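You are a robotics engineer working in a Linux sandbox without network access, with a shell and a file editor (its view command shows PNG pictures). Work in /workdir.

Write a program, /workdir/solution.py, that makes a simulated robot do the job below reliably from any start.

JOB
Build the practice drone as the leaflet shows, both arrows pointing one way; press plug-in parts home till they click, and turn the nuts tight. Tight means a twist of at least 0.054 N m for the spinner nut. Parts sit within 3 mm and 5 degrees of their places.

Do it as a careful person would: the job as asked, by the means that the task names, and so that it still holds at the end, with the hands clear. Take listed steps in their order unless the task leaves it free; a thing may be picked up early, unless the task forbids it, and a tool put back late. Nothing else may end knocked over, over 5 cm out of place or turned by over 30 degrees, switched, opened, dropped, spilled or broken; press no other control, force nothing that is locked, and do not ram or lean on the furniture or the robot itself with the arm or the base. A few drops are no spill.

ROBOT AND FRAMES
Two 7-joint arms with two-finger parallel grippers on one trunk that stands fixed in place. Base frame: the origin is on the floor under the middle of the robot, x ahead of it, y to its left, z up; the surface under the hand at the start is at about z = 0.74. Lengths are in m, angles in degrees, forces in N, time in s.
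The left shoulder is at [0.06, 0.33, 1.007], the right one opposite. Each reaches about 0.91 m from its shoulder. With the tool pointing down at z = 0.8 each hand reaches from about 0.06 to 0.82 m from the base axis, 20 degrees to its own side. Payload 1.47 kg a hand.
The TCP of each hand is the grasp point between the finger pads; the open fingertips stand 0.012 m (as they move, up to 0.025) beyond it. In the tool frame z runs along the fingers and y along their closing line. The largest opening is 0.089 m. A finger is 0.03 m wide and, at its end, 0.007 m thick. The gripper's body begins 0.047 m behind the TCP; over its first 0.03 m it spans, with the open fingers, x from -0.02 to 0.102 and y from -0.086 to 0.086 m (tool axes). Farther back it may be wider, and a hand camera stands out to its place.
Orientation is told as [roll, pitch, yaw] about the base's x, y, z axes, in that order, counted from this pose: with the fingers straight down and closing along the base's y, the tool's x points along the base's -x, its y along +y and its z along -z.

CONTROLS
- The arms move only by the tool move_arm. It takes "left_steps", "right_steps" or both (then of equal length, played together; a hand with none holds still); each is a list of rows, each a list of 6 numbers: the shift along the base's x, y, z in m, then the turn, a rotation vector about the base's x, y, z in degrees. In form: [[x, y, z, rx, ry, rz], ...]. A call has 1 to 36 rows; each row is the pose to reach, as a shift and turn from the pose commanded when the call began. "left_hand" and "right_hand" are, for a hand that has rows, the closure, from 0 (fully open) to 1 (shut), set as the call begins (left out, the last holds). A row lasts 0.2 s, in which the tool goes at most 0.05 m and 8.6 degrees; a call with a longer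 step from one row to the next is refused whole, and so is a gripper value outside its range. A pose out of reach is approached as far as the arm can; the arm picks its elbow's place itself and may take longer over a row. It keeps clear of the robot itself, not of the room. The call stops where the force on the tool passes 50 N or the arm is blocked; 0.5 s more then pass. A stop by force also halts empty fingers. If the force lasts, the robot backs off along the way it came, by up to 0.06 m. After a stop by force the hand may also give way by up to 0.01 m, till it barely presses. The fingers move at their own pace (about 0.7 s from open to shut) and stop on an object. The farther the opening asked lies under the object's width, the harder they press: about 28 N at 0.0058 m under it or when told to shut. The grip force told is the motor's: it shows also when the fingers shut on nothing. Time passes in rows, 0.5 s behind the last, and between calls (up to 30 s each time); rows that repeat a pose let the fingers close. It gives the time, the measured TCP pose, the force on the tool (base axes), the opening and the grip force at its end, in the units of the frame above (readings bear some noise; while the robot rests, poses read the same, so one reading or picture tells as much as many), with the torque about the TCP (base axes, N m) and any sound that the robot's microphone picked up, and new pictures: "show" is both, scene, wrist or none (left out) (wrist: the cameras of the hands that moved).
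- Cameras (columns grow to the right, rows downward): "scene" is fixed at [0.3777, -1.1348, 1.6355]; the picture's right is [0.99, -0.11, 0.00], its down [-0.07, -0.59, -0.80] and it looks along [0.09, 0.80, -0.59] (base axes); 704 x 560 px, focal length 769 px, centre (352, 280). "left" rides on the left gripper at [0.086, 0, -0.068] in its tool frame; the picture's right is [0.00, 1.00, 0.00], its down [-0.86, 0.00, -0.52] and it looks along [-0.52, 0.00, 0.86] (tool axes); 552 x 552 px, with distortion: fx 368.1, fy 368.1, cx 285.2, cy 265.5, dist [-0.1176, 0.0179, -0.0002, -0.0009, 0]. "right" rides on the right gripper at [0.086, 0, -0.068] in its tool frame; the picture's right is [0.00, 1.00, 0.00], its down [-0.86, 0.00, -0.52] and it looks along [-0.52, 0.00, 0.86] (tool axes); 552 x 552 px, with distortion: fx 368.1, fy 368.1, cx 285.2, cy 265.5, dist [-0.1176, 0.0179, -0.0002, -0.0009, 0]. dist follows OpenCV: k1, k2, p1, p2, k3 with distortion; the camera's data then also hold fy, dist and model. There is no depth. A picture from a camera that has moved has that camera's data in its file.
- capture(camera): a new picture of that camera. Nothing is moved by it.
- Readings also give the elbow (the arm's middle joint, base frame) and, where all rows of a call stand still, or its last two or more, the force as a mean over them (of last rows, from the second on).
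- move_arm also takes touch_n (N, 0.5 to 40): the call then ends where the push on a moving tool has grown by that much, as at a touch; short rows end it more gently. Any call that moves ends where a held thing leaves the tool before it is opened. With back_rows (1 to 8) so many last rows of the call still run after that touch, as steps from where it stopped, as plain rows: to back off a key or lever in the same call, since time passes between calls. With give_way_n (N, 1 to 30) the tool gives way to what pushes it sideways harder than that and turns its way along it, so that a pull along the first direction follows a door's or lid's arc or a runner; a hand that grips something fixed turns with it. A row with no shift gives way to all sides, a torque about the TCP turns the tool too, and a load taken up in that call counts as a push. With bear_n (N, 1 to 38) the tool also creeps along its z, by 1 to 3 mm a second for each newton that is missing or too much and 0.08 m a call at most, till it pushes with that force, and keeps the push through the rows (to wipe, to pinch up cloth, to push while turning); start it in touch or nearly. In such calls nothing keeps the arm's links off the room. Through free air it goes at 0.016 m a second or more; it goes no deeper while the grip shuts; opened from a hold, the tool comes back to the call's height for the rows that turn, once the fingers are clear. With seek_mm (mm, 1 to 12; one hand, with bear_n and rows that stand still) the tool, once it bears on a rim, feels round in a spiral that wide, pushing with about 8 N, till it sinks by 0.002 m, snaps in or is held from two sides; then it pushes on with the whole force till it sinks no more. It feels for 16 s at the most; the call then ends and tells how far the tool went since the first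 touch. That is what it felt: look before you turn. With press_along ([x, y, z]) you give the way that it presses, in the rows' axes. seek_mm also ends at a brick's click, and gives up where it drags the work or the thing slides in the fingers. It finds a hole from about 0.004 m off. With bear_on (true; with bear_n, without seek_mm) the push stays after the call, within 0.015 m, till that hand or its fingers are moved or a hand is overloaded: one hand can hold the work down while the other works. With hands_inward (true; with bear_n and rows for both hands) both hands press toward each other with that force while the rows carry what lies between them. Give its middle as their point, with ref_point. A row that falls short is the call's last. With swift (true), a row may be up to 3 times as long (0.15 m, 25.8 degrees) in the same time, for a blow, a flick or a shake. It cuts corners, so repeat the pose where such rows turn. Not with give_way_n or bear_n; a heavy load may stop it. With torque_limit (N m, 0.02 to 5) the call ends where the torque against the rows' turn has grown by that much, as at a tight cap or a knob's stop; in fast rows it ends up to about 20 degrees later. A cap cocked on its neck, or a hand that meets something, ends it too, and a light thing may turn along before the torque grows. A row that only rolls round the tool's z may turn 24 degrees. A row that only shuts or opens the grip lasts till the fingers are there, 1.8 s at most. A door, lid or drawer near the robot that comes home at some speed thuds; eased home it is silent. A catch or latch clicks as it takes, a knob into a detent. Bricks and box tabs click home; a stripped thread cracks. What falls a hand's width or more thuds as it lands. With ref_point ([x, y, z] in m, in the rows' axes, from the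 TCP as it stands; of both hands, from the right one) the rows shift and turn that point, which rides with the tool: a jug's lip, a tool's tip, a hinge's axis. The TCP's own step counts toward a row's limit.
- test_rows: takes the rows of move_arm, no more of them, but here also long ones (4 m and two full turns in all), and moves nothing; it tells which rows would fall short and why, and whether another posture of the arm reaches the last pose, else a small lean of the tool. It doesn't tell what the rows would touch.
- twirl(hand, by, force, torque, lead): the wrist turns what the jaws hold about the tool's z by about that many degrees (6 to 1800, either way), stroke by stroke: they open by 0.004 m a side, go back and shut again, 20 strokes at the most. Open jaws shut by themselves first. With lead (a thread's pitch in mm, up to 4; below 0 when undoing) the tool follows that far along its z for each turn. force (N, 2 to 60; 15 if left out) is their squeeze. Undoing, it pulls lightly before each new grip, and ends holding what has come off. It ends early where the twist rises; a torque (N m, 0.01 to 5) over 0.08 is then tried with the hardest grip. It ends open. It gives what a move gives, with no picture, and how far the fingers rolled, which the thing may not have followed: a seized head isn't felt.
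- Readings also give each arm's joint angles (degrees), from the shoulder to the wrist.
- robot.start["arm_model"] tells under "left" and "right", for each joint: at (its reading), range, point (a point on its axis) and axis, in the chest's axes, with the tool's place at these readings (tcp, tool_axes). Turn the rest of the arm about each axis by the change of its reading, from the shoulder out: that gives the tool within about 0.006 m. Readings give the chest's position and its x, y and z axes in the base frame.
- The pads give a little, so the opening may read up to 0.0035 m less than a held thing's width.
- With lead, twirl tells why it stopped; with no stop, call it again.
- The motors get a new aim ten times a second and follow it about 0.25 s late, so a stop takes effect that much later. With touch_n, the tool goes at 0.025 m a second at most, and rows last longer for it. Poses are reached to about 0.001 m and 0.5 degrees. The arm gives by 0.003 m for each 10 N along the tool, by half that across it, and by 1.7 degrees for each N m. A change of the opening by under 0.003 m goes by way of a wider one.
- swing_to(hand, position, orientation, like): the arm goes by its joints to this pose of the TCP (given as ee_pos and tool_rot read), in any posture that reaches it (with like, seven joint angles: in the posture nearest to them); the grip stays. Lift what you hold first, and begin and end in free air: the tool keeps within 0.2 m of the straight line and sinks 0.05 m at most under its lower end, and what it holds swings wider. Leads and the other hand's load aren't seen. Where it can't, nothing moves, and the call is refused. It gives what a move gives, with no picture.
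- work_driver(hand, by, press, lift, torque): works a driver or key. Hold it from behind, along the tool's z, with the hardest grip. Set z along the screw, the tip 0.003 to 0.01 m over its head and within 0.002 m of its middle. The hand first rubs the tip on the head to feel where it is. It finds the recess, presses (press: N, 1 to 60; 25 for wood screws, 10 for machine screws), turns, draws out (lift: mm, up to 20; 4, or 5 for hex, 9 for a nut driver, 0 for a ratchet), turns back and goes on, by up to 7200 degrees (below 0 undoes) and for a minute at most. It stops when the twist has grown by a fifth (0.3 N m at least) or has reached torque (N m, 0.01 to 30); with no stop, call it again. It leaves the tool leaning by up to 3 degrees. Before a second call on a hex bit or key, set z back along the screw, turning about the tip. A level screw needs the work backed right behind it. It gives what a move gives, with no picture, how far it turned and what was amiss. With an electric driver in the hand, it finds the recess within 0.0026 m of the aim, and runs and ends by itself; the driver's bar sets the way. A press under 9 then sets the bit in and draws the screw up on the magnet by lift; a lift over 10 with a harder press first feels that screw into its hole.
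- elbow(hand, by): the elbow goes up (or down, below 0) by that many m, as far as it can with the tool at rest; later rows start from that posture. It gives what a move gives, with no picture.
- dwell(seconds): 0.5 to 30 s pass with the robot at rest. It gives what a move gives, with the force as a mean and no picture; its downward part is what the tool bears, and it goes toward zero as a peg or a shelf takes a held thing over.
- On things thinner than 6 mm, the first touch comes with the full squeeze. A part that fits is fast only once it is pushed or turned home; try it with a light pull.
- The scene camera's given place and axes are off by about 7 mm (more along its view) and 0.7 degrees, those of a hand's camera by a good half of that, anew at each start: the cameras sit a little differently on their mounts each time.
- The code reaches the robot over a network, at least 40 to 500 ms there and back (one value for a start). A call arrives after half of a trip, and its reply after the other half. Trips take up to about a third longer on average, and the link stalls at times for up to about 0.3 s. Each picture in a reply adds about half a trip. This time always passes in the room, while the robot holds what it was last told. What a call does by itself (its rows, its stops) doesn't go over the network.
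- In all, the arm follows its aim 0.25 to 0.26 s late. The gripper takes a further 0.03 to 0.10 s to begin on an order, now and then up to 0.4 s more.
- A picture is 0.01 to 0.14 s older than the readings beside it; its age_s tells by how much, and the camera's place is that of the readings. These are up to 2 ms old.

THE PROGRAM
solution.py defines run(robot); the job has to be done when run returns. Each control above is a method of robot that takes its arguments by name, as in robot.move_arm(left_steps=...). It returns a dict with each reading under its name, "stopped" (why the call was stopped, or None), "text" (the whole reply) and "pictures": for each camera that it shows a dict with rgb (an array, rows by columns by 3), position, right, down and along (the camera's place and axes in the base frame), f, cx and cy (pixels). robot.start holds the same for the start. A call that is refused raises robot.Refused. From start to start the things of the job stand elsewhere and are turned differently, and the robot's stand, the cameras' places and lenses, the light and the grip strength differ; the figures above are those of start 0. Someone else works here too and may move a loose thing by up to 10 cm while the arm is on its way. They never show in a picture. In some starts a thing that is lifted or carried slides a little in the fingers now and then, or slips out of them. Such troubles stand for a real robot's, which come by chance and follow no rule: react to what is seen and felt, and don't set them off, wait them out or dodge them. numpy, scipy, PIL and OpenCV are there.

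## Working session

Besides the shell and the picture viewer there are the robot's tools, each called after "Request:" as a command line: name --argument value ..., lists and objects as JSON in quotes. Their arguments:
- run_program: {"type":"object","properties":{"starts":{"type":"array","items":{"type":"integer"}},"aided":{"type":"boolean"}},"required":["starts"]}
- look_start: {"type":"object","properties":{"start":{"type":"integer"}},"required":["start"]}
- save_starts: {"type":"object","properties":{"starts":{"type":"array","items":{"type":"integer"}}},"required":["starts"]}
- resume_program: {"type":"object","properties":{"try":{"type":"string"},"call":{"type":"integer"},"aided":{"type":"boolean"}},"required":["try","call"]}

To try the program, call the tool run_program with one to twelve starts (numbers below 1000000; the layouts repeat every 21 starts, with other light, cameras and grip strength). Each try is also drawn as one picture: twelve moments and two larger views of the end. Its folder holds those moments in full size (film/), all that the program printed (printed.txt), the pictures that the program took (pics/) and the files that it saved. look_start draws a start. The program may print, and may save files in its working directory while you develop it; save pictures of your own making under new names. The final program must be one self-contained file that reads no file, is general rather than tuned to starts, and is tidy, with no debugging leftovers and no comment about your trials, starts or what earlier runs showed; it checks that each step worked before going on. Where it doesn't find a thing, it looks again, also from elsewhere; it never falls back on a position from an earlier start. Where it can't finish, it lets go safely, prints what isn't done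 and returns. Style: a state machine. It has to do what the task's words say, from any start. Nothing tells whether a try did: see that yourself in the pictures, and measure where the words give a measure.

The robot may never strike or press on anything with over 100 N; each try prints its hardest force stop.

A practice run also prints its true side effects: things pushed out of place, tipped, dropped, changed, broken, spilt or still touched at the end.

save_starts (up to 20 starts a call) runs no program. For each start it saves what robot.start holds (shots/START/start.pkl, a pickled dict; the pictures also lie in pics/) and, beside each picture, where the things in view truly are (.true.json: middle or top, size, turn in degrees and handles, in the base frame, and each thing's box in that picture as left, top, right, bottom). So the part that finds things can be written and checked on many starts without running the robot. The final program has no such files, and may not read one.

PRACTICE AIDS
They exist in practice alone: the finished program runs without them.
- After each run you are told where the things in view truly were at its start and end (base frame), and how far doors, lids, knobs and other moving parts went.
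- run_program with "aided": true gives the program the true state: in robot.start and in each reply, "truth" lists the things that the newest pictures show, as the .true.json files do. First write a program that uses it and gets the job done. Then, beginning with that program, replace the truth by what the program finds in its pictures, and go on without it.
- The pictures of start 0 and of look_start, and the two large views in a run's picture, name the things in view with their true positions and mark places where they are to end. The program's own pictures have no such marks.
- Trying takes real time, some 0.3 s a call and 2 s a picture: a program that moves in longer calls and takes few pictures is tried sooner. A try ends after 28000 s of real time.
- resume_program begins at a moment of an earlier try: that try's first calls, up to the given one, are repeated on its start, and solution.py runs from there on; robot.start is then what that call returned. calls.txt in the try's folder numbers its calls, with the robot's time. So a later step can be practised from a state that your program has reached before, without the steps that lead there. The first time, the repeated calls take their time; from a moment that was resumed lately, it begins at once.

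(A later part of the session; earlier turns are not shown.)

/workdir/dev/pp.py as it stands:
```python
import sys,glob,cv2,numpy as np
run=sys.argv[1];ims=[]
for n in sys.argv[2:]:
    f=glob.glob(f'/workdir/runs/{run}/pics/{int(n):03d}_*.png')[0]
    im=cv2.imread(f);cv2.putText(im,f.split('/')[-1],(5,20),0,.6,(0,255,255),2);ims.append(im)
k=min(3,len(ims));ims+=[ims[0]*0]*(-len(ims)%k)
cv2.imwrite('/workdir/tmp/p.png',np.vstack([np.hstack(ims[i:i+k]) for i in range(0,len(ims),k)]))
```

Request:
run_program --starts '[112,113,115,116,117,118,119,120]'

```text
start 112: the program ran to its end; ended at 2003 s after 658 calls; force stops 0; side effects: none; picture: runs/044_start112/film.png
truly, at the start (base frame, m): practice drone frame middle [0.624, 0.087, 0.761], turned -91.0 degrees; black propeller middle [0.714, 0.474, 0.761], turned -5.0 degrees; orange propeller middle [0.705, 0.366, 0.761], turned -5.0 degrees; black propeller middle [0.709, 0.42, 0.761], turned -5.0 degrees; orange propeller middle [0.7, 0.312, 0.761], turned -5.0 degrees; red motor middle [0.456, 0.119, 0.763], turned -166.0 degrees; green motor middle [0.56, 0.26, 0.763], turned -31.0 degrees; blue motor middle [0.56, 0.349, 0.763], turned 52.0 degrees; yellow motor middle [0.435, 0.582, 0.763], turned -162.0 degrees; spinner nut middle [0.62, -0.262, 0.751], turned 165.0 degrees; spinner nut middle [0.447, 0.022, 0.751], turned 121.0 degrees; spinner nut middle [0.516, -0.252, 0.759], turned 136.0 degrees; spinner nut middle [0.513, -0.075, 0.751], turned 106.0 degrees; flight controller middle [0.557, -0.22, 0.757], turned -77.0 degrees; white canopy middle [0.769, -0.286, 0.753], turned 35.0 degrees; flight battery middle [0.77, -0.112, 0.752], turned -127.0 degrees
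truly, at the end (base frame, m): practice drone frame middle [0.568, 0.069, 0.761], turned -90.0 degrees; black propeller middle [0.675, 0.175, 0.805], turned -43.0 degrees; orange propeller middle [0.462, 0.176, 0.805], turned 37.0 degrees; black propeller middle [0.462, -0.037, 0.805], turned -50.0 degrees; orange propeller middle [0.673, -0.038, 0.805], turned 46.0 degrees; red motor middle [0.674, 0.174, 0.794], turned -149.0 degrees; green motor middle [0.673, -0.038, 0.794], turned -28.0 degrees; blue motor middle [0.461, -0.037, 0.794], turned 31.0 degrees; yellow motor middle [0.462, 0.175, 0.794], turned 148.0 degrees; spinner nut middle [0.673, -0.038, 0.821], turned -164.0 degrees; spinner nut middle [0.462, 0.175, 0.821], turned 132.0 degrees; spinner nut middle [0.461, -0.037, 0.821], turned 155.0 degrees; spinner nut middle [0.674, 0.174, 0.821], turned 92.0 degrees; white canopy middle [0.615, 0.069, 0.783], turned 90.0 degrees; flight battery middle [0.538, 0.069, 0.783], turned -91.0 degrees; antenna mast middle [0.482, 0.069, 0.802], turned 74.0 degrees
Fitted: flight controller
Fitted: canopy
Fitted: battery
Fitted: red motor on the red arm
Fitted: green motor on the green arm
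Fitted: blue motor on the blue arm
Fitted: yellow motor on the yellow arm
Fitted: antenna mast
Fitted: black propeller on the red arm
Fitted: black propeller on the blue arm
Fitted: orange propeller on the green arm
Fitted: orange propeller on the yellow arm
Fitted: spinner nut on the red arm
Fitted: spinner nut on the green arm
Fitted: spinner nut on the blue arm
Fitted: spinner nut on the yellow arm
The drone is built.

start 113: the program ran to its end; ended at 3313 s after 1034 calls; force stops 0; side effects: none; picture: runs/044_start113/film.png
truly, at the start (base frame, m): practice drone frame middle [0.563, 0.099, 0.761], turned -82.0 degrees; black propeller middle [0.664, 0.46, 0.761], turned 7.0 degrees; orange propeller middle [0.677, 0.353, 0.761], turned 7.0 degrees; black propeller middle [0.671, 0.406, 0.761], turned 7.0 degrees; orange propeller middle [0.683, 0.299, 0.761], turned 7.0 degrees; red motor middle [0.39, 0.098, 0.763], turned 21.0 degrees; green motor middle [0.721, 0.548, 0.763], turned 20.0 degrees; blue motor middle [0.449, 0.394, 0.771], turned -124.0 degrees; yellow motor middle [0.384, 0.163, 0.763], turned 143.0 degrees; spinner nut middle [0.516, -0.128, 0.751], turned 74.0 degrees; spinner nut middle [0.621, -0.262, 0.751], turned 25.0 degrees; spinner nut middle [0.439, -0.281, 0.759], turned 61.0 degrees; spinner nut middle [0.501, -0.075, 0.751], turned -130.0 degrees; flight controller middle [0.481, -0.478, 0.749], turned 151.0 degrees; white canopy middle [0.721, -0.187, 0.753], turned -160.0 degrees; flight battery middle [0.785, -0.089, 0.752], turned -149.0 degrees
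truly, at the end (base frame, m): practice drone frame middle [0.535, 0.072, 0.761], turned -92.0 degrees; black propeller middle [0.644, 0.174, 0.805], turned -48.0 degrees; orange propeller middle [0.433, 0.181, 0.805], turned 42.0 degrees; black propeller middle [0.425, -0.03, 0.805], turned -51.0 degrees; red motor middle [0.645, 0.174, 0.794], turned 29.0 degrees; blue motor middle [0.425, -0.03, 0.794], turned -149.0 degrees; yellow motor middle [0.433, 0.182, 0.794], turned 147.0 degrees; spinner nut middle [0.433, 0.182, 0.821], turned 163.0 degrees; spinner nut middle [0.645, 0.174, 0.821], turned -110.0 degrees; white canopy middle [0.582, 0.07, 0.783], turned -92.0 degrees; flight battery middle [0.505, 0.073, 0.782], turned 88.0 degrees; antenna mast middle [0.449, 0.075, 0.802], turned -85.0 degrees; motor holder middle [0.425, 0.385, 0.748], turned -90.0 degrees
Fitted: flight controller
Fitted: canopy
Fitted: battery
Fitted: red motor on the red arm
Fitted: green motor on the green arm
Fitted: blue motor on the blue arm
Fitted: yellow motor on the yellow arm
Fitted: antenna mast
Fitted: black propeller on the red arm
Fitted: black propeller on the blue arm
Fitted: orange propeller on the green arm
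Fitted: orange propeller on the yellow arm
Trying again: stopped in row 1 (left hand): the held thing left the tool; the commanded pose is now the measured one
Fitted: spinner nut on the red arm
Trying again: stopped in row 16 (right hand): the held thing left the tool; the commanded pose is now the measured one
Fitted: spinner nut on the green arm
Trying again: the fingers met something
Trying again: the fingers met something
Fitted: spinner nut on the blue arm
Trying again: stopped in row 12 (right hand): the held thing left the tool; the commanded pose is now the measured one
Fitted: spinner nut on the yellow arm
The drone is built.

start 115: the program ran to its end; ended at 2719 s after 939 calls; force stops 0; side effects: none; picture: runs/044_start115/film.png
truly, at the start (base frame, m): practice drone frame middle [0.584, 0.188, 0.761], turned 76.0 degrees; black propeller middle [0.651, 0.547, 0.761], turned -16.0 degrees; orange propeller middle [0.622, 0.443, 0.761], turned -16.0 degrees; black propeller middle [0.636, 0.495, 0.761], turned -16.0 degrees; orange propeller middle [0.607, 0.391, 0.761], turned -16.0 degrees; red motor middle [0.352, 0.49, 0.754], turned -87.0 degrees; green motor middle [0.385, 0.634, 0.763], turned 114.0 degrees; blue motor middle [0.497, 0.651, 0.763], turned 67.0 degrees; yellow motor middle [0.384, 0.549, 0.771], turned -161.0 degrees; spinner nut middle [0.573, -0.275, 0.751], turned -12.0 degrees; spinner nut middle [0.361, -0.17, 0.751], turned 154.0 degrees; spinner nut middle [0.64, -0.083, 0.751], turned -91.0 degrees; spinner nut middle [0.605, -0.146, 0.751], turned -131.0 degrees; flight controller middle [0.499, -0.023, 0.749], turned 72.0 degrees; white canopy middle [0.578, -0.054, 0.753], turned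 96.0 degrees; flight battery middle [0.716, -0.006, 0.752], turned 99.0 degrees
truly, at the end (base frame, m): practice drone frame middle [0.582, 0.188, 0.761], turned 76.0 degrees; black propeller middle [0.454, 0.11, 0.805], turned -56.0 degrees; orange propeller middle [0.659, 0.059, 0.805], turned 26.0 degrees; black propeller middle [0.711, 0.265, 0.805], turned -46.0 degrees; orange propeller middle [0.505, 0.316, 0.805], turned 34.0 degrees; red motor middle [0.453, 0.11, 0.794], turned 15.0 degrees; green motor middle [0.505, 0.316, 0.794], turned -162.0 degrees; blue motor middle [0.711, 0.265, 0.794], turned 78.0 degrees; yellow motor middle [0.659, 0.059, 0.794], turned 136.0 degrees; spinner nut middle [0.659, 0.059, 0.821], turned 33.0 degrees; spinner nut middle [0.505, 0.316, 0.821], turned 172.0 degrees; spinner nut middle [0.711, 0.265, 0.821], turned -58.0 degrees; spinner nut middle [0.453, 0.11, 0.821], turned -70.0 degrees; white canopy middle [0.536, 0.199, 0.783], turned 76.0 degrees; flight battery middle [0.611, 0.18, 0.783], turned 75.0 degrees; antenna mast middle [0.665, 0.167, 0.802], turned 129.0 degrees
Fitted: flight controller
Trying again: stopped in row 9 (left hand): the held thing left the tool; the commanded pose is now the measured one
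Fitted: canopy
Fitted: battery
Trying again: it found no way there; nothing moved
Trying again: it found no way there; nothing moved
Fitted: red motor on the red arm
Trying again: stopped in row 19 (left hand): the held thing left the tool; the commanded pose is now the measured one
Trying again: stopped in row 8 (left hand): the held thing left the tool; the commanded pose is now the measured one
Fitted: green motor on the green arm
Fitted: blue motor on the blue arm
Fitted: yellow motor on the yellow arm
Fitted: antenna mast
Fitted: black propeller on the red arm
Fitted: black propeller on the blue arm
Fitted: orange propeller on the green arm
Fitted: orange propeller on the yellow arm
Trying again: stopped in row 10 (right hand): the held thing left the tool; the commanded pose is now the measured one
Fitted: spinner nut on the red arm
Fitted: spinner nut on the green arm
Fitted: spinner nut on the blue arm
Fitted: spinner nut on the yellow arm
The drone is built.

start 116: the program ran to its end; ended at 2375 s after 741 calls; force stops 0; side effects: none; picture: runs/044_start116/film.png
truly, at the start (base frame, m): practice drone frame middle [0.71, 0.1, 0.761], turned 130.0 degrees; black propeller middle [0.7, 0.507, 0.761], turned 17.0 degrees; orange propeller middle [0.731, 0.404, 0.761], turned 17.0 degrees; black propeller middle [0.716, 0.455, 0.761], turned 17.0 degrees; orange propeller middle [0.747, 0.352, 0.761], turned 17.0 degrees; red motor middle [0.602, 0.37, 0.763], turned 38.0 degrees; green motor middle [0.58, 0.593, 0.763], turned 97.0 degrees; blue motor middle [0.505, 0.087, 0.763], turned -82.0 degrees; yellow motor middle [0.455, 0.368, 0.763], turned 150.0 degrees; spinner nut middle [0.559, -0.372, 0.751], turned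 46.0 degrees; spinner nut middle [0.501, -0.384, 0.751], turned 23.0 degrees; spinner nut middle [0.502, 0.022, 0.751], turned 9.0 degrees; spinner nut middle [0.464, -0.052, 0.751], turned -108.0 degrees; flight controller middle [0.514, -0.22, 0.757], turned -139.0 degrees; white canopy middle [0.676, -0.238, 0.753], turned -136.0 degrees; flight battery middle [0.757, -0.145, 0.752], turned -179.0 degrees
truly, at the end (base frame, m): practice drone frame middle [0.575, 0.007, 0.761], turned 91.0 degrees; black propeller middle [0.681, 0.114, 0.805], turned -49.0 degrees; orange propeller middle [0.469, 0.112, 0.805], turned 38.0 degrees; black propeller middle [0.47, -0.099, 0.805], turned -51.0 degrees; orange propeller middle [0.682, -0.098, 0.805], turned 1.0 degrees; red motor middle [0.47, -0.1, 0.794], turned -28.0 degrees; green motor middle [0.468, 0.112, 0.794], turned 29.0 degrees; blue motor middle [0.68, 0.114, 0.794], turned -88.0 degrees; yellow motor middle [0.682, -0.098, 0.794], turned 32.0 degrees; spinner nut middle [0.47, -0.1, 0.821], turned 166.0 degrees; spinner nut middle [0.682, -0.098, 0.821], turned 37.0 degrees; spinner nut middle [0.468, 0.112, 0.821], turned 14.0 degrees; spinner nut middle [0.68, 0.114, 0.821], turned -56.0 degrees; white canopy middle [0.528, 0.007, 0.783], turned -89.0 degrees; flight battery middle [0.605, 0.008, 0.783], turned 91.0 degrees; antenna mast middle [0.661, 0.008, 0.802], turned -83.0 degrees
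Fitted: flight controller
Fitted: canopy
Fitted: battery
Fitted: red motor on the red arm
Trying again: the green motor has slipped out
Fitted: green motor on the green arm
Trying again: the blue motor has slipped out
Fitted: blue motor on the blue arm
Fitted: yellow motor on the yellow arm
Fitted: antenna mast
Fitted: black propeller on the red arm
Fitted: black propeller on the blue arm
Fitted: orange propeller on the green arm
Fitted: orange propeller on the yellow arm
Fitted: spinner nut on the red arm
Fitted: spinner nut on the green arm
Fitted: spinner nut on the blue arm
Fitted: spinner nut on the yellow arm
The drone is built.

start 117: the program ran to its end; ended at 2352 s after 762 calls; force stops 0; side effects: none; picture: runs/044_start117/film.png
truly, at the start (base frame, m): practice drone frame middle [0.535, 0.001, 0.761], turned -85.0 degrees; black propeller middle [0.602, 0.414, 0.761], turned -1.0 degrees; orange propeller middle [0.601, 0.306, 0.761], turned -1.0 degrees; black propeller middle [0.602, 0.36, 0.761], turned -1.0 degrees; orange propeller middle [0.6, 0.252, 0.761], turned -1.0 degrees; red motor middle [0.514, 0.509, 0.763], turned 95.0 degrees; green motor middle [0.446, 0.175, 0.763], turned -2.0 degrees; blue motor middle [0.604, 0.184, 0.763], turned -107.0 degrees; yellow motor middle [0.76, 0.39, 0.763], turned -2.0 degrees; spinner nut middle [0.363, -0.462, 0.751], turned -135.0 degrees; spinner nut middle [0.362, -0.302, 0.751], turned 101.0 degrees; spinner nut middle [0.351, -0.07, 0.751], turned -79.0 degrees; spinner nut middle [0.533, -0.182, 0.751], turned 24.0 degrees; flight controller middle [0.355, -0.237, 0.749], turned -63.0 degrees; white canopy middle [0.651, -0.468, 0.753], turned 156.0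 degrees; flight battery middle [0.664, -0.189, 0.752], turned 93.0 degrees
truly, at the end (base frame, m): practice drone frame middle [0.529, -0.003, 0.761], turned -84.0 degrees; black propeller middle [0.624, 0.113, 0.805], turned -42.0 degrees; orange propeller middle [0.413, 0.092, 0.805], turned 49.0 degrees; black propeller middle [0.435, -0.119, 0.805], turned -21.0 degrees; orange propeller middle [0.645, -0.098, 0.805], turned 4.0 degrees; red motor middle [0.624, 0.113, 0.794], turned 36.0 degrees; green motor middle [0.645, -0.098, 0.794], turned -23.0 degrees; blue motor middle [0.434, -0.119, 0.794], turned -143.0 degrees; yellow motor middle [0.413, 0.092, 0.794], turned -24.0 degrees; spinner nut middle [0.645, -0.098, 0.821], turned -22.0 degrees; spinner nut middle [0.624, 0.113, 0.821], turned 82.0 degrees; spinner nut middle [0.413, 0.092, 0.821], turned -56.0 degrees; spinner nut middle [0.434, -0.119, 0.821], turned 47.0 degrees; white canopy middle [0.576, 0.002, 0.783], turned 96.0 degrees; flight battery middle [0.499, -0.006, 0.782], turned 95.0 degrees; antenna mast middle [0.444, -0.011, 0.802], turned -127.0 degrees
Fitted: flight controller
Fitted: canopy
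Trying again: the battery has moved
Trying again: the battery is not where it was
Fitted: battery
Fitted: red motor on the red arm
Fitted: green motor on the green arm
Fitted: blue motor on the blue arm
Fitted: yellow motor on the yellow arm
Fitted: antenna mast
Fitted: black propeller on the red arm
Fitted: black propeller on the blue arm
Fitted: orange propeller on the green arm
Fitted: orange propeller on the yellow arm
Trying again: stopped in row 3 (right hand): the held thing left the tool; the commanded pose is now the measured one
Fitted: spinner nut on the red arm
Fitted: spinner nut on the green arm
Fitted: spinner nut on the blue arm
Fitted: spinner nut on the yellow arm
The drone is built.

start 118: the program ran to its end; ended at 1942 s after 600 calls; force stops 1, the hardest at 50 N; side effects: none; picture: runs/044_start118/film.png
truly, at the start (base frame, m): practice drone frame middle [0.542, 0.01, 0.761], turned -147.0 degrees; black propeller middle [0.747, 0.423, 0.761], turned -24.0 degrees; orange propeller middle [0.704, 0.324, 0.761], turned -24.0 degrees; black propeller middle [0.725, 0.373, 0.761], turned -24.0 degrees; orange propeller middle [0.682, 0.274, 0.761], turned -24.0 degrees; red motor middle [0.54, 0.233, 0.763], turned -173.0 degrees; green motor middle [0.542, 0.311, 0.763], turned -125.0 degrees; blue motor middle [0.418, 0.374, 0.763], turned 18.0 degrees; yellow motor middle [0.535, 0.547, 0.763], turned 85.0 degrees; spinner nut middle [0.815, -0.195, 0.751], turned 99.0 degrees; spinner nut middle [0.706, -0.353, 0.751], turned -7.0 degrees; spinner nut middle [0.592, -0.46, 0.751], turned 141.0 degrees; spinner nut middle [0.526, -0.469, 0.751], turned -171.0 degrees; flight controller middle [0.774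, -0.145, 0.749], turned -56.0 degrees; white canopy middle [0.606, -0.315, 0.753], turned 151.0 degrees; flight battery middle [0.706, -0.23, 0.752], turned -87.0 degrees
truly, at the end (base frame, m): practice drone frame middle [0.528, 0.069, 0.761], turned -167.0 degrees; black propeller middle [0.4, 0.147, 0.805], turned 51.0 degrees; orange propeller middle [0.606, 0.196, 0.805], turned -26.0 degrees; black propeller middle [0.656, -0.01, 0.805], turned 49.0 degrees; orange propeller middle [0.449, -0.059, 0.805], turned -33.0 degrees; red motor middle [0.655, -0.01, 0.794], turned -167.0 degrees; green motor middle [0.449, -0.059, 0.794], turned -166.0 degrees; blue motor middle [0.4, 0.147, 0.794], turned 15.0 degrees; yellow motor middle [0.606, 0.196, 0.794], turned 75.0 degrees; spinner nut middle [0.606, 0.196, 0.821], turned -155.0 degrees; spinner nut middle [0.4, 0.147, 0.821], turned 51.0 degrees; spinner nut middle [0.655, -0.01, 0.821], turned -173.0 degrees; spinner nut middle [0.449, -0.059, 0.821], turned -127.0 degrees; white canopy middle [0.539, 0.023, 0.783], turned 14.0 degrees; flight battery middle [0.521, 0.098, 0.782], turned 13.0 degrees; antenna mast middle [0.508, 0.152, 0.802], turned -81.0 degrees
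Fitted: flight controller
Fitted: canopy
Fitted: battery
Fitted: red motor on the red arm
Fitted: green motor on the green arm
Fitted: blue motor on the blue arm
Fitted: yellow motor on the yellow arm
Fitted: antenna mast
Fitted: black propeller on the red arm
Fitted: black propeller on the blue arm
Fitted: orange propeller on the green arm
Fitted: orange propeller on the yellow arm
Fitted: spinner nut on the red arm
Fitted: spinner nut on the green arm
Fitted: spinner nut on the blue arm
Fitted: spinner nut on the yellow arm
The drone is built.

start 119: the program ran to its end; ended at 2036 s after 665 calls; force stops 0; side effects: none; picture: runs/044_start119/film.png
truly, at the start (base frame, m): practice drone frame middle [0.49, 0.014, 0.761], turned 90.0 degrees; black propeller middle [0.608, 0.401, 0.761], turned 10.0 degrees; orange propeller middle [0.627, 0.295, 0.761], turned 10.0 degrees; black propeller middle [0.618, 0.348, 0.761], turned 10.0 degrees; orange propeller middle [0.637, 0.241, 0.761], turned 10.0 degrees; red motor middle [0.497, 0.338, 0.763], turned -172.0 degrees; green motor middle [0.429, 0.185, 0.763], turned -56.0 degrees; blue motor middle [0.525, 0.185, 0.763], turned -77.0 degrees; yellow motor middle [0.621, 0.49, 0.763], turned 11.0 degrees; spinner nut middle [0.414, -0.171, 0.751], turned -156.0 degrees; spinner nut middle [0.546, -0.479, 0.748], turned 120.0 degrees; spinner nut middle [0.681, -0.09, 0.751], turned 70.0 degrees; spinner nut middle [0.629, -0.416, 0.751], turned -20.0 degrees; flight controller middle [0.477, -0.151, 0.749], turned 136.0 degrees; white canopy middle [0.654, -0.297, 0.753], turned -177.0 degrees; flight battery middle [0.788, -0.304, 0.752], turned -118.0 degrees
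truly, at the end (base frame, m): practice drone frame middle [0.49, 0.015, 0.761], turned 90.0 degrees; black propeller middle [0.596, 0.12, 0.805], turned -51.0 degrees; orange propeller middle [0.385, 0.121, 0.805], turned 41.0 degrees; black propeller middle [0.383, -0.09, 0.805], turned -74.0 degrees; orange propeller middle [0.595, -0.092, 0.805], turned 46.0 degrees; red motor middle [0.383, -0.091, 0.794], turned 150.0 degrees; green motor middle [0.384, 0.121, 0.794], turned -89.0 degrees; blue motor middle [0.596, 0.12, 0.794], turned -89.0 degrees; yellow motor middle [0.595, -0.092, 0.794], turned -29.0 degrees; spinner nut middle [0.596, 0.12, 0.821], turned -90.0 degrees; spinner nut middle [0.383, -0.091, 0.821], turned -1.0 degrees; spinner nut middle [0.384, 0.121, 0.821], turned 86.0 degrees; spinner nut middle [0.595, -0.092, 0.821], turned 25.0 degrees; white canopy middle [0.443, 0.015, 0.783], turned 90.0 degrees; flight battery middle [0.52, 0.015, 0.782], turned 90.0 degrees; antenna mast middle [0.576, 0.014, 0.802], turned -46.0 degrees
Fitted: flight controller
Fitted: canopy
Fitted: battery
Fitted: red motor on the red arm
Fitted: green motor on the green arm
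Fitted: blue motor on the blue arm
Fitted: yellow motor on the yellow arm
Fitted: antenna mast
Fitted: black propeller on the red arm
Fitted: black propeller on the blue arm
Fitted: orange propeller on the green arm
Fitted: orange propeller on the yellow arm
Fitted: spinner nut on the red arm
Fitted: spinner nut on the green arm
Fitted: spinner nut on the blue arm
Fitted: spinner nut on the yellow arm
The drone is built.

start 120: the program ran to its end; ended at 2406 s after 762 calls; force stops 0; side effects: none; picture: runs/044_start120/film.png
truly, at the start (base frame, m): practice drone frame middle [0.64, 0.04, 0.761], turned 16.0 degrees; black propeller middle [0.679, 0.429, 0.761], turned 31.0 degrees; orange propeller middle [0.735, 0.336, 0.761], turned 31.0 degrees; black propeller middle [0.707, 0.382, 0.761], turned 31.0 degrees; orange propeller middle [0.763, 0.29, 0.761], turned 31.0 degrees; red motor middle [0.408, 0.462, 0.763], turned -34.0 degrees; green motor middle [0.571, 0.274, 0.763], turned 124.0 degrees; blue motor middle [0.426, 0.091, 0.763], turned 53.0 degrees; yellow motor middle [0.59, 0.602, 0.763], turned 114.0 degrees; spinner nut middle [0.593, -0.431, 0.751], turned 5.0 degrees; spinner nut middle [0.416, 0.039, 0.751], turned -21.0 degrees; spinner nut middle [0.535, -0.43, 0.751], turned 124.0 degrees; spinner nut middle [0.413, -0.133, 0.751], turned -34.0 degrees; flight controller middle [0.469, -0.198, 0.757], turned 146.0 degrees; white canopy middle [0.841, -0.248, 0.753], turned -153.0 degrees; flight battery middle [0.706, -0.257, 0.752], turned -49.0 degrees
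truly, at the end (base frame, m): practice drone frame middle [0.582, -0.007, 0.761], turned -3.0 degrees; black propeller middle [0.482, 0.104, 0.805], turned 32.0 degrees; orange propeller middle [0.694, 0.093, 0.805], turned -49.0 degrees; black propeller middle [0.682, -0.118, 0.805], turned -3.0 degrees; orange propeller middle [0.47, -0.107, 0.805], turned -52.0 degrees; red motor middle [0.482, 0.104, 0.794], turned -61.0 degrees; green motor middle [0.693, 0.093, 0.794], turned 119.0 degrees; blue motor middle [0.682, -0.118, 0.794], turned 0.0 degrees; yellow motor middle [0.47, -0.107, 0.794], turned 58.0 degrees; spinner nut middle [0.682, -0.118, 0.821], turned 31.0 degrees; spinner nut middle [0.482, 0.104, 0.821], turned 19.0 degrees; spinner nut middle [0.47, -0.107, 0.821], turned 173.0 degrees; spinner nut middle [0.693, 0.093, 0.821], turned -76.0 degrees; white canopy middle [0.584, 0.04, 0.783], turned 177.0 degrees; flight battery middle [0.58, -0.037, 0.782], turned -3.0 degrees; antenna mast middle [0.577, -0.093, 0.802], turned 20.0 degrees
Fitted: flight controller
Fitted: canopy
Fitted: battery
Fitted: red motor on the red arm
Fitted: green motor on the green arm
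Fitted: blue motor on the blue arm
Fitted: yellow motor on the yellow arm
Fitted: antenna mast
Fitted: black propeller on the red arm
Fitted: black propeller on the blue arm
Fitted: orange propeller on the green arm
Fitted: orange propeller on the yellow arm
Fitted: spinner nut on the red arm
Fitted: spinner nut on the green arm
Fitted: spinner nut on the blue arm
Trying again: the spinner nut has moved
Trying again: the spinner nut is not where it was
Trying again: stopped in row 16 (right hand): the held thing left the tool; the commanded pose is now the measured one
Fitted: spinner nut on the yellow arm
The drone is built.
```

```bash
cd /workdir && n=$(ls runs/044_start113/pics | grep png | sed 's/_.*//' | sort -n | tail -3 | tr '\n' ' '); echo $n; python dev/pp.py 044_start113 $n
```

```text
1099 1103 1106
```

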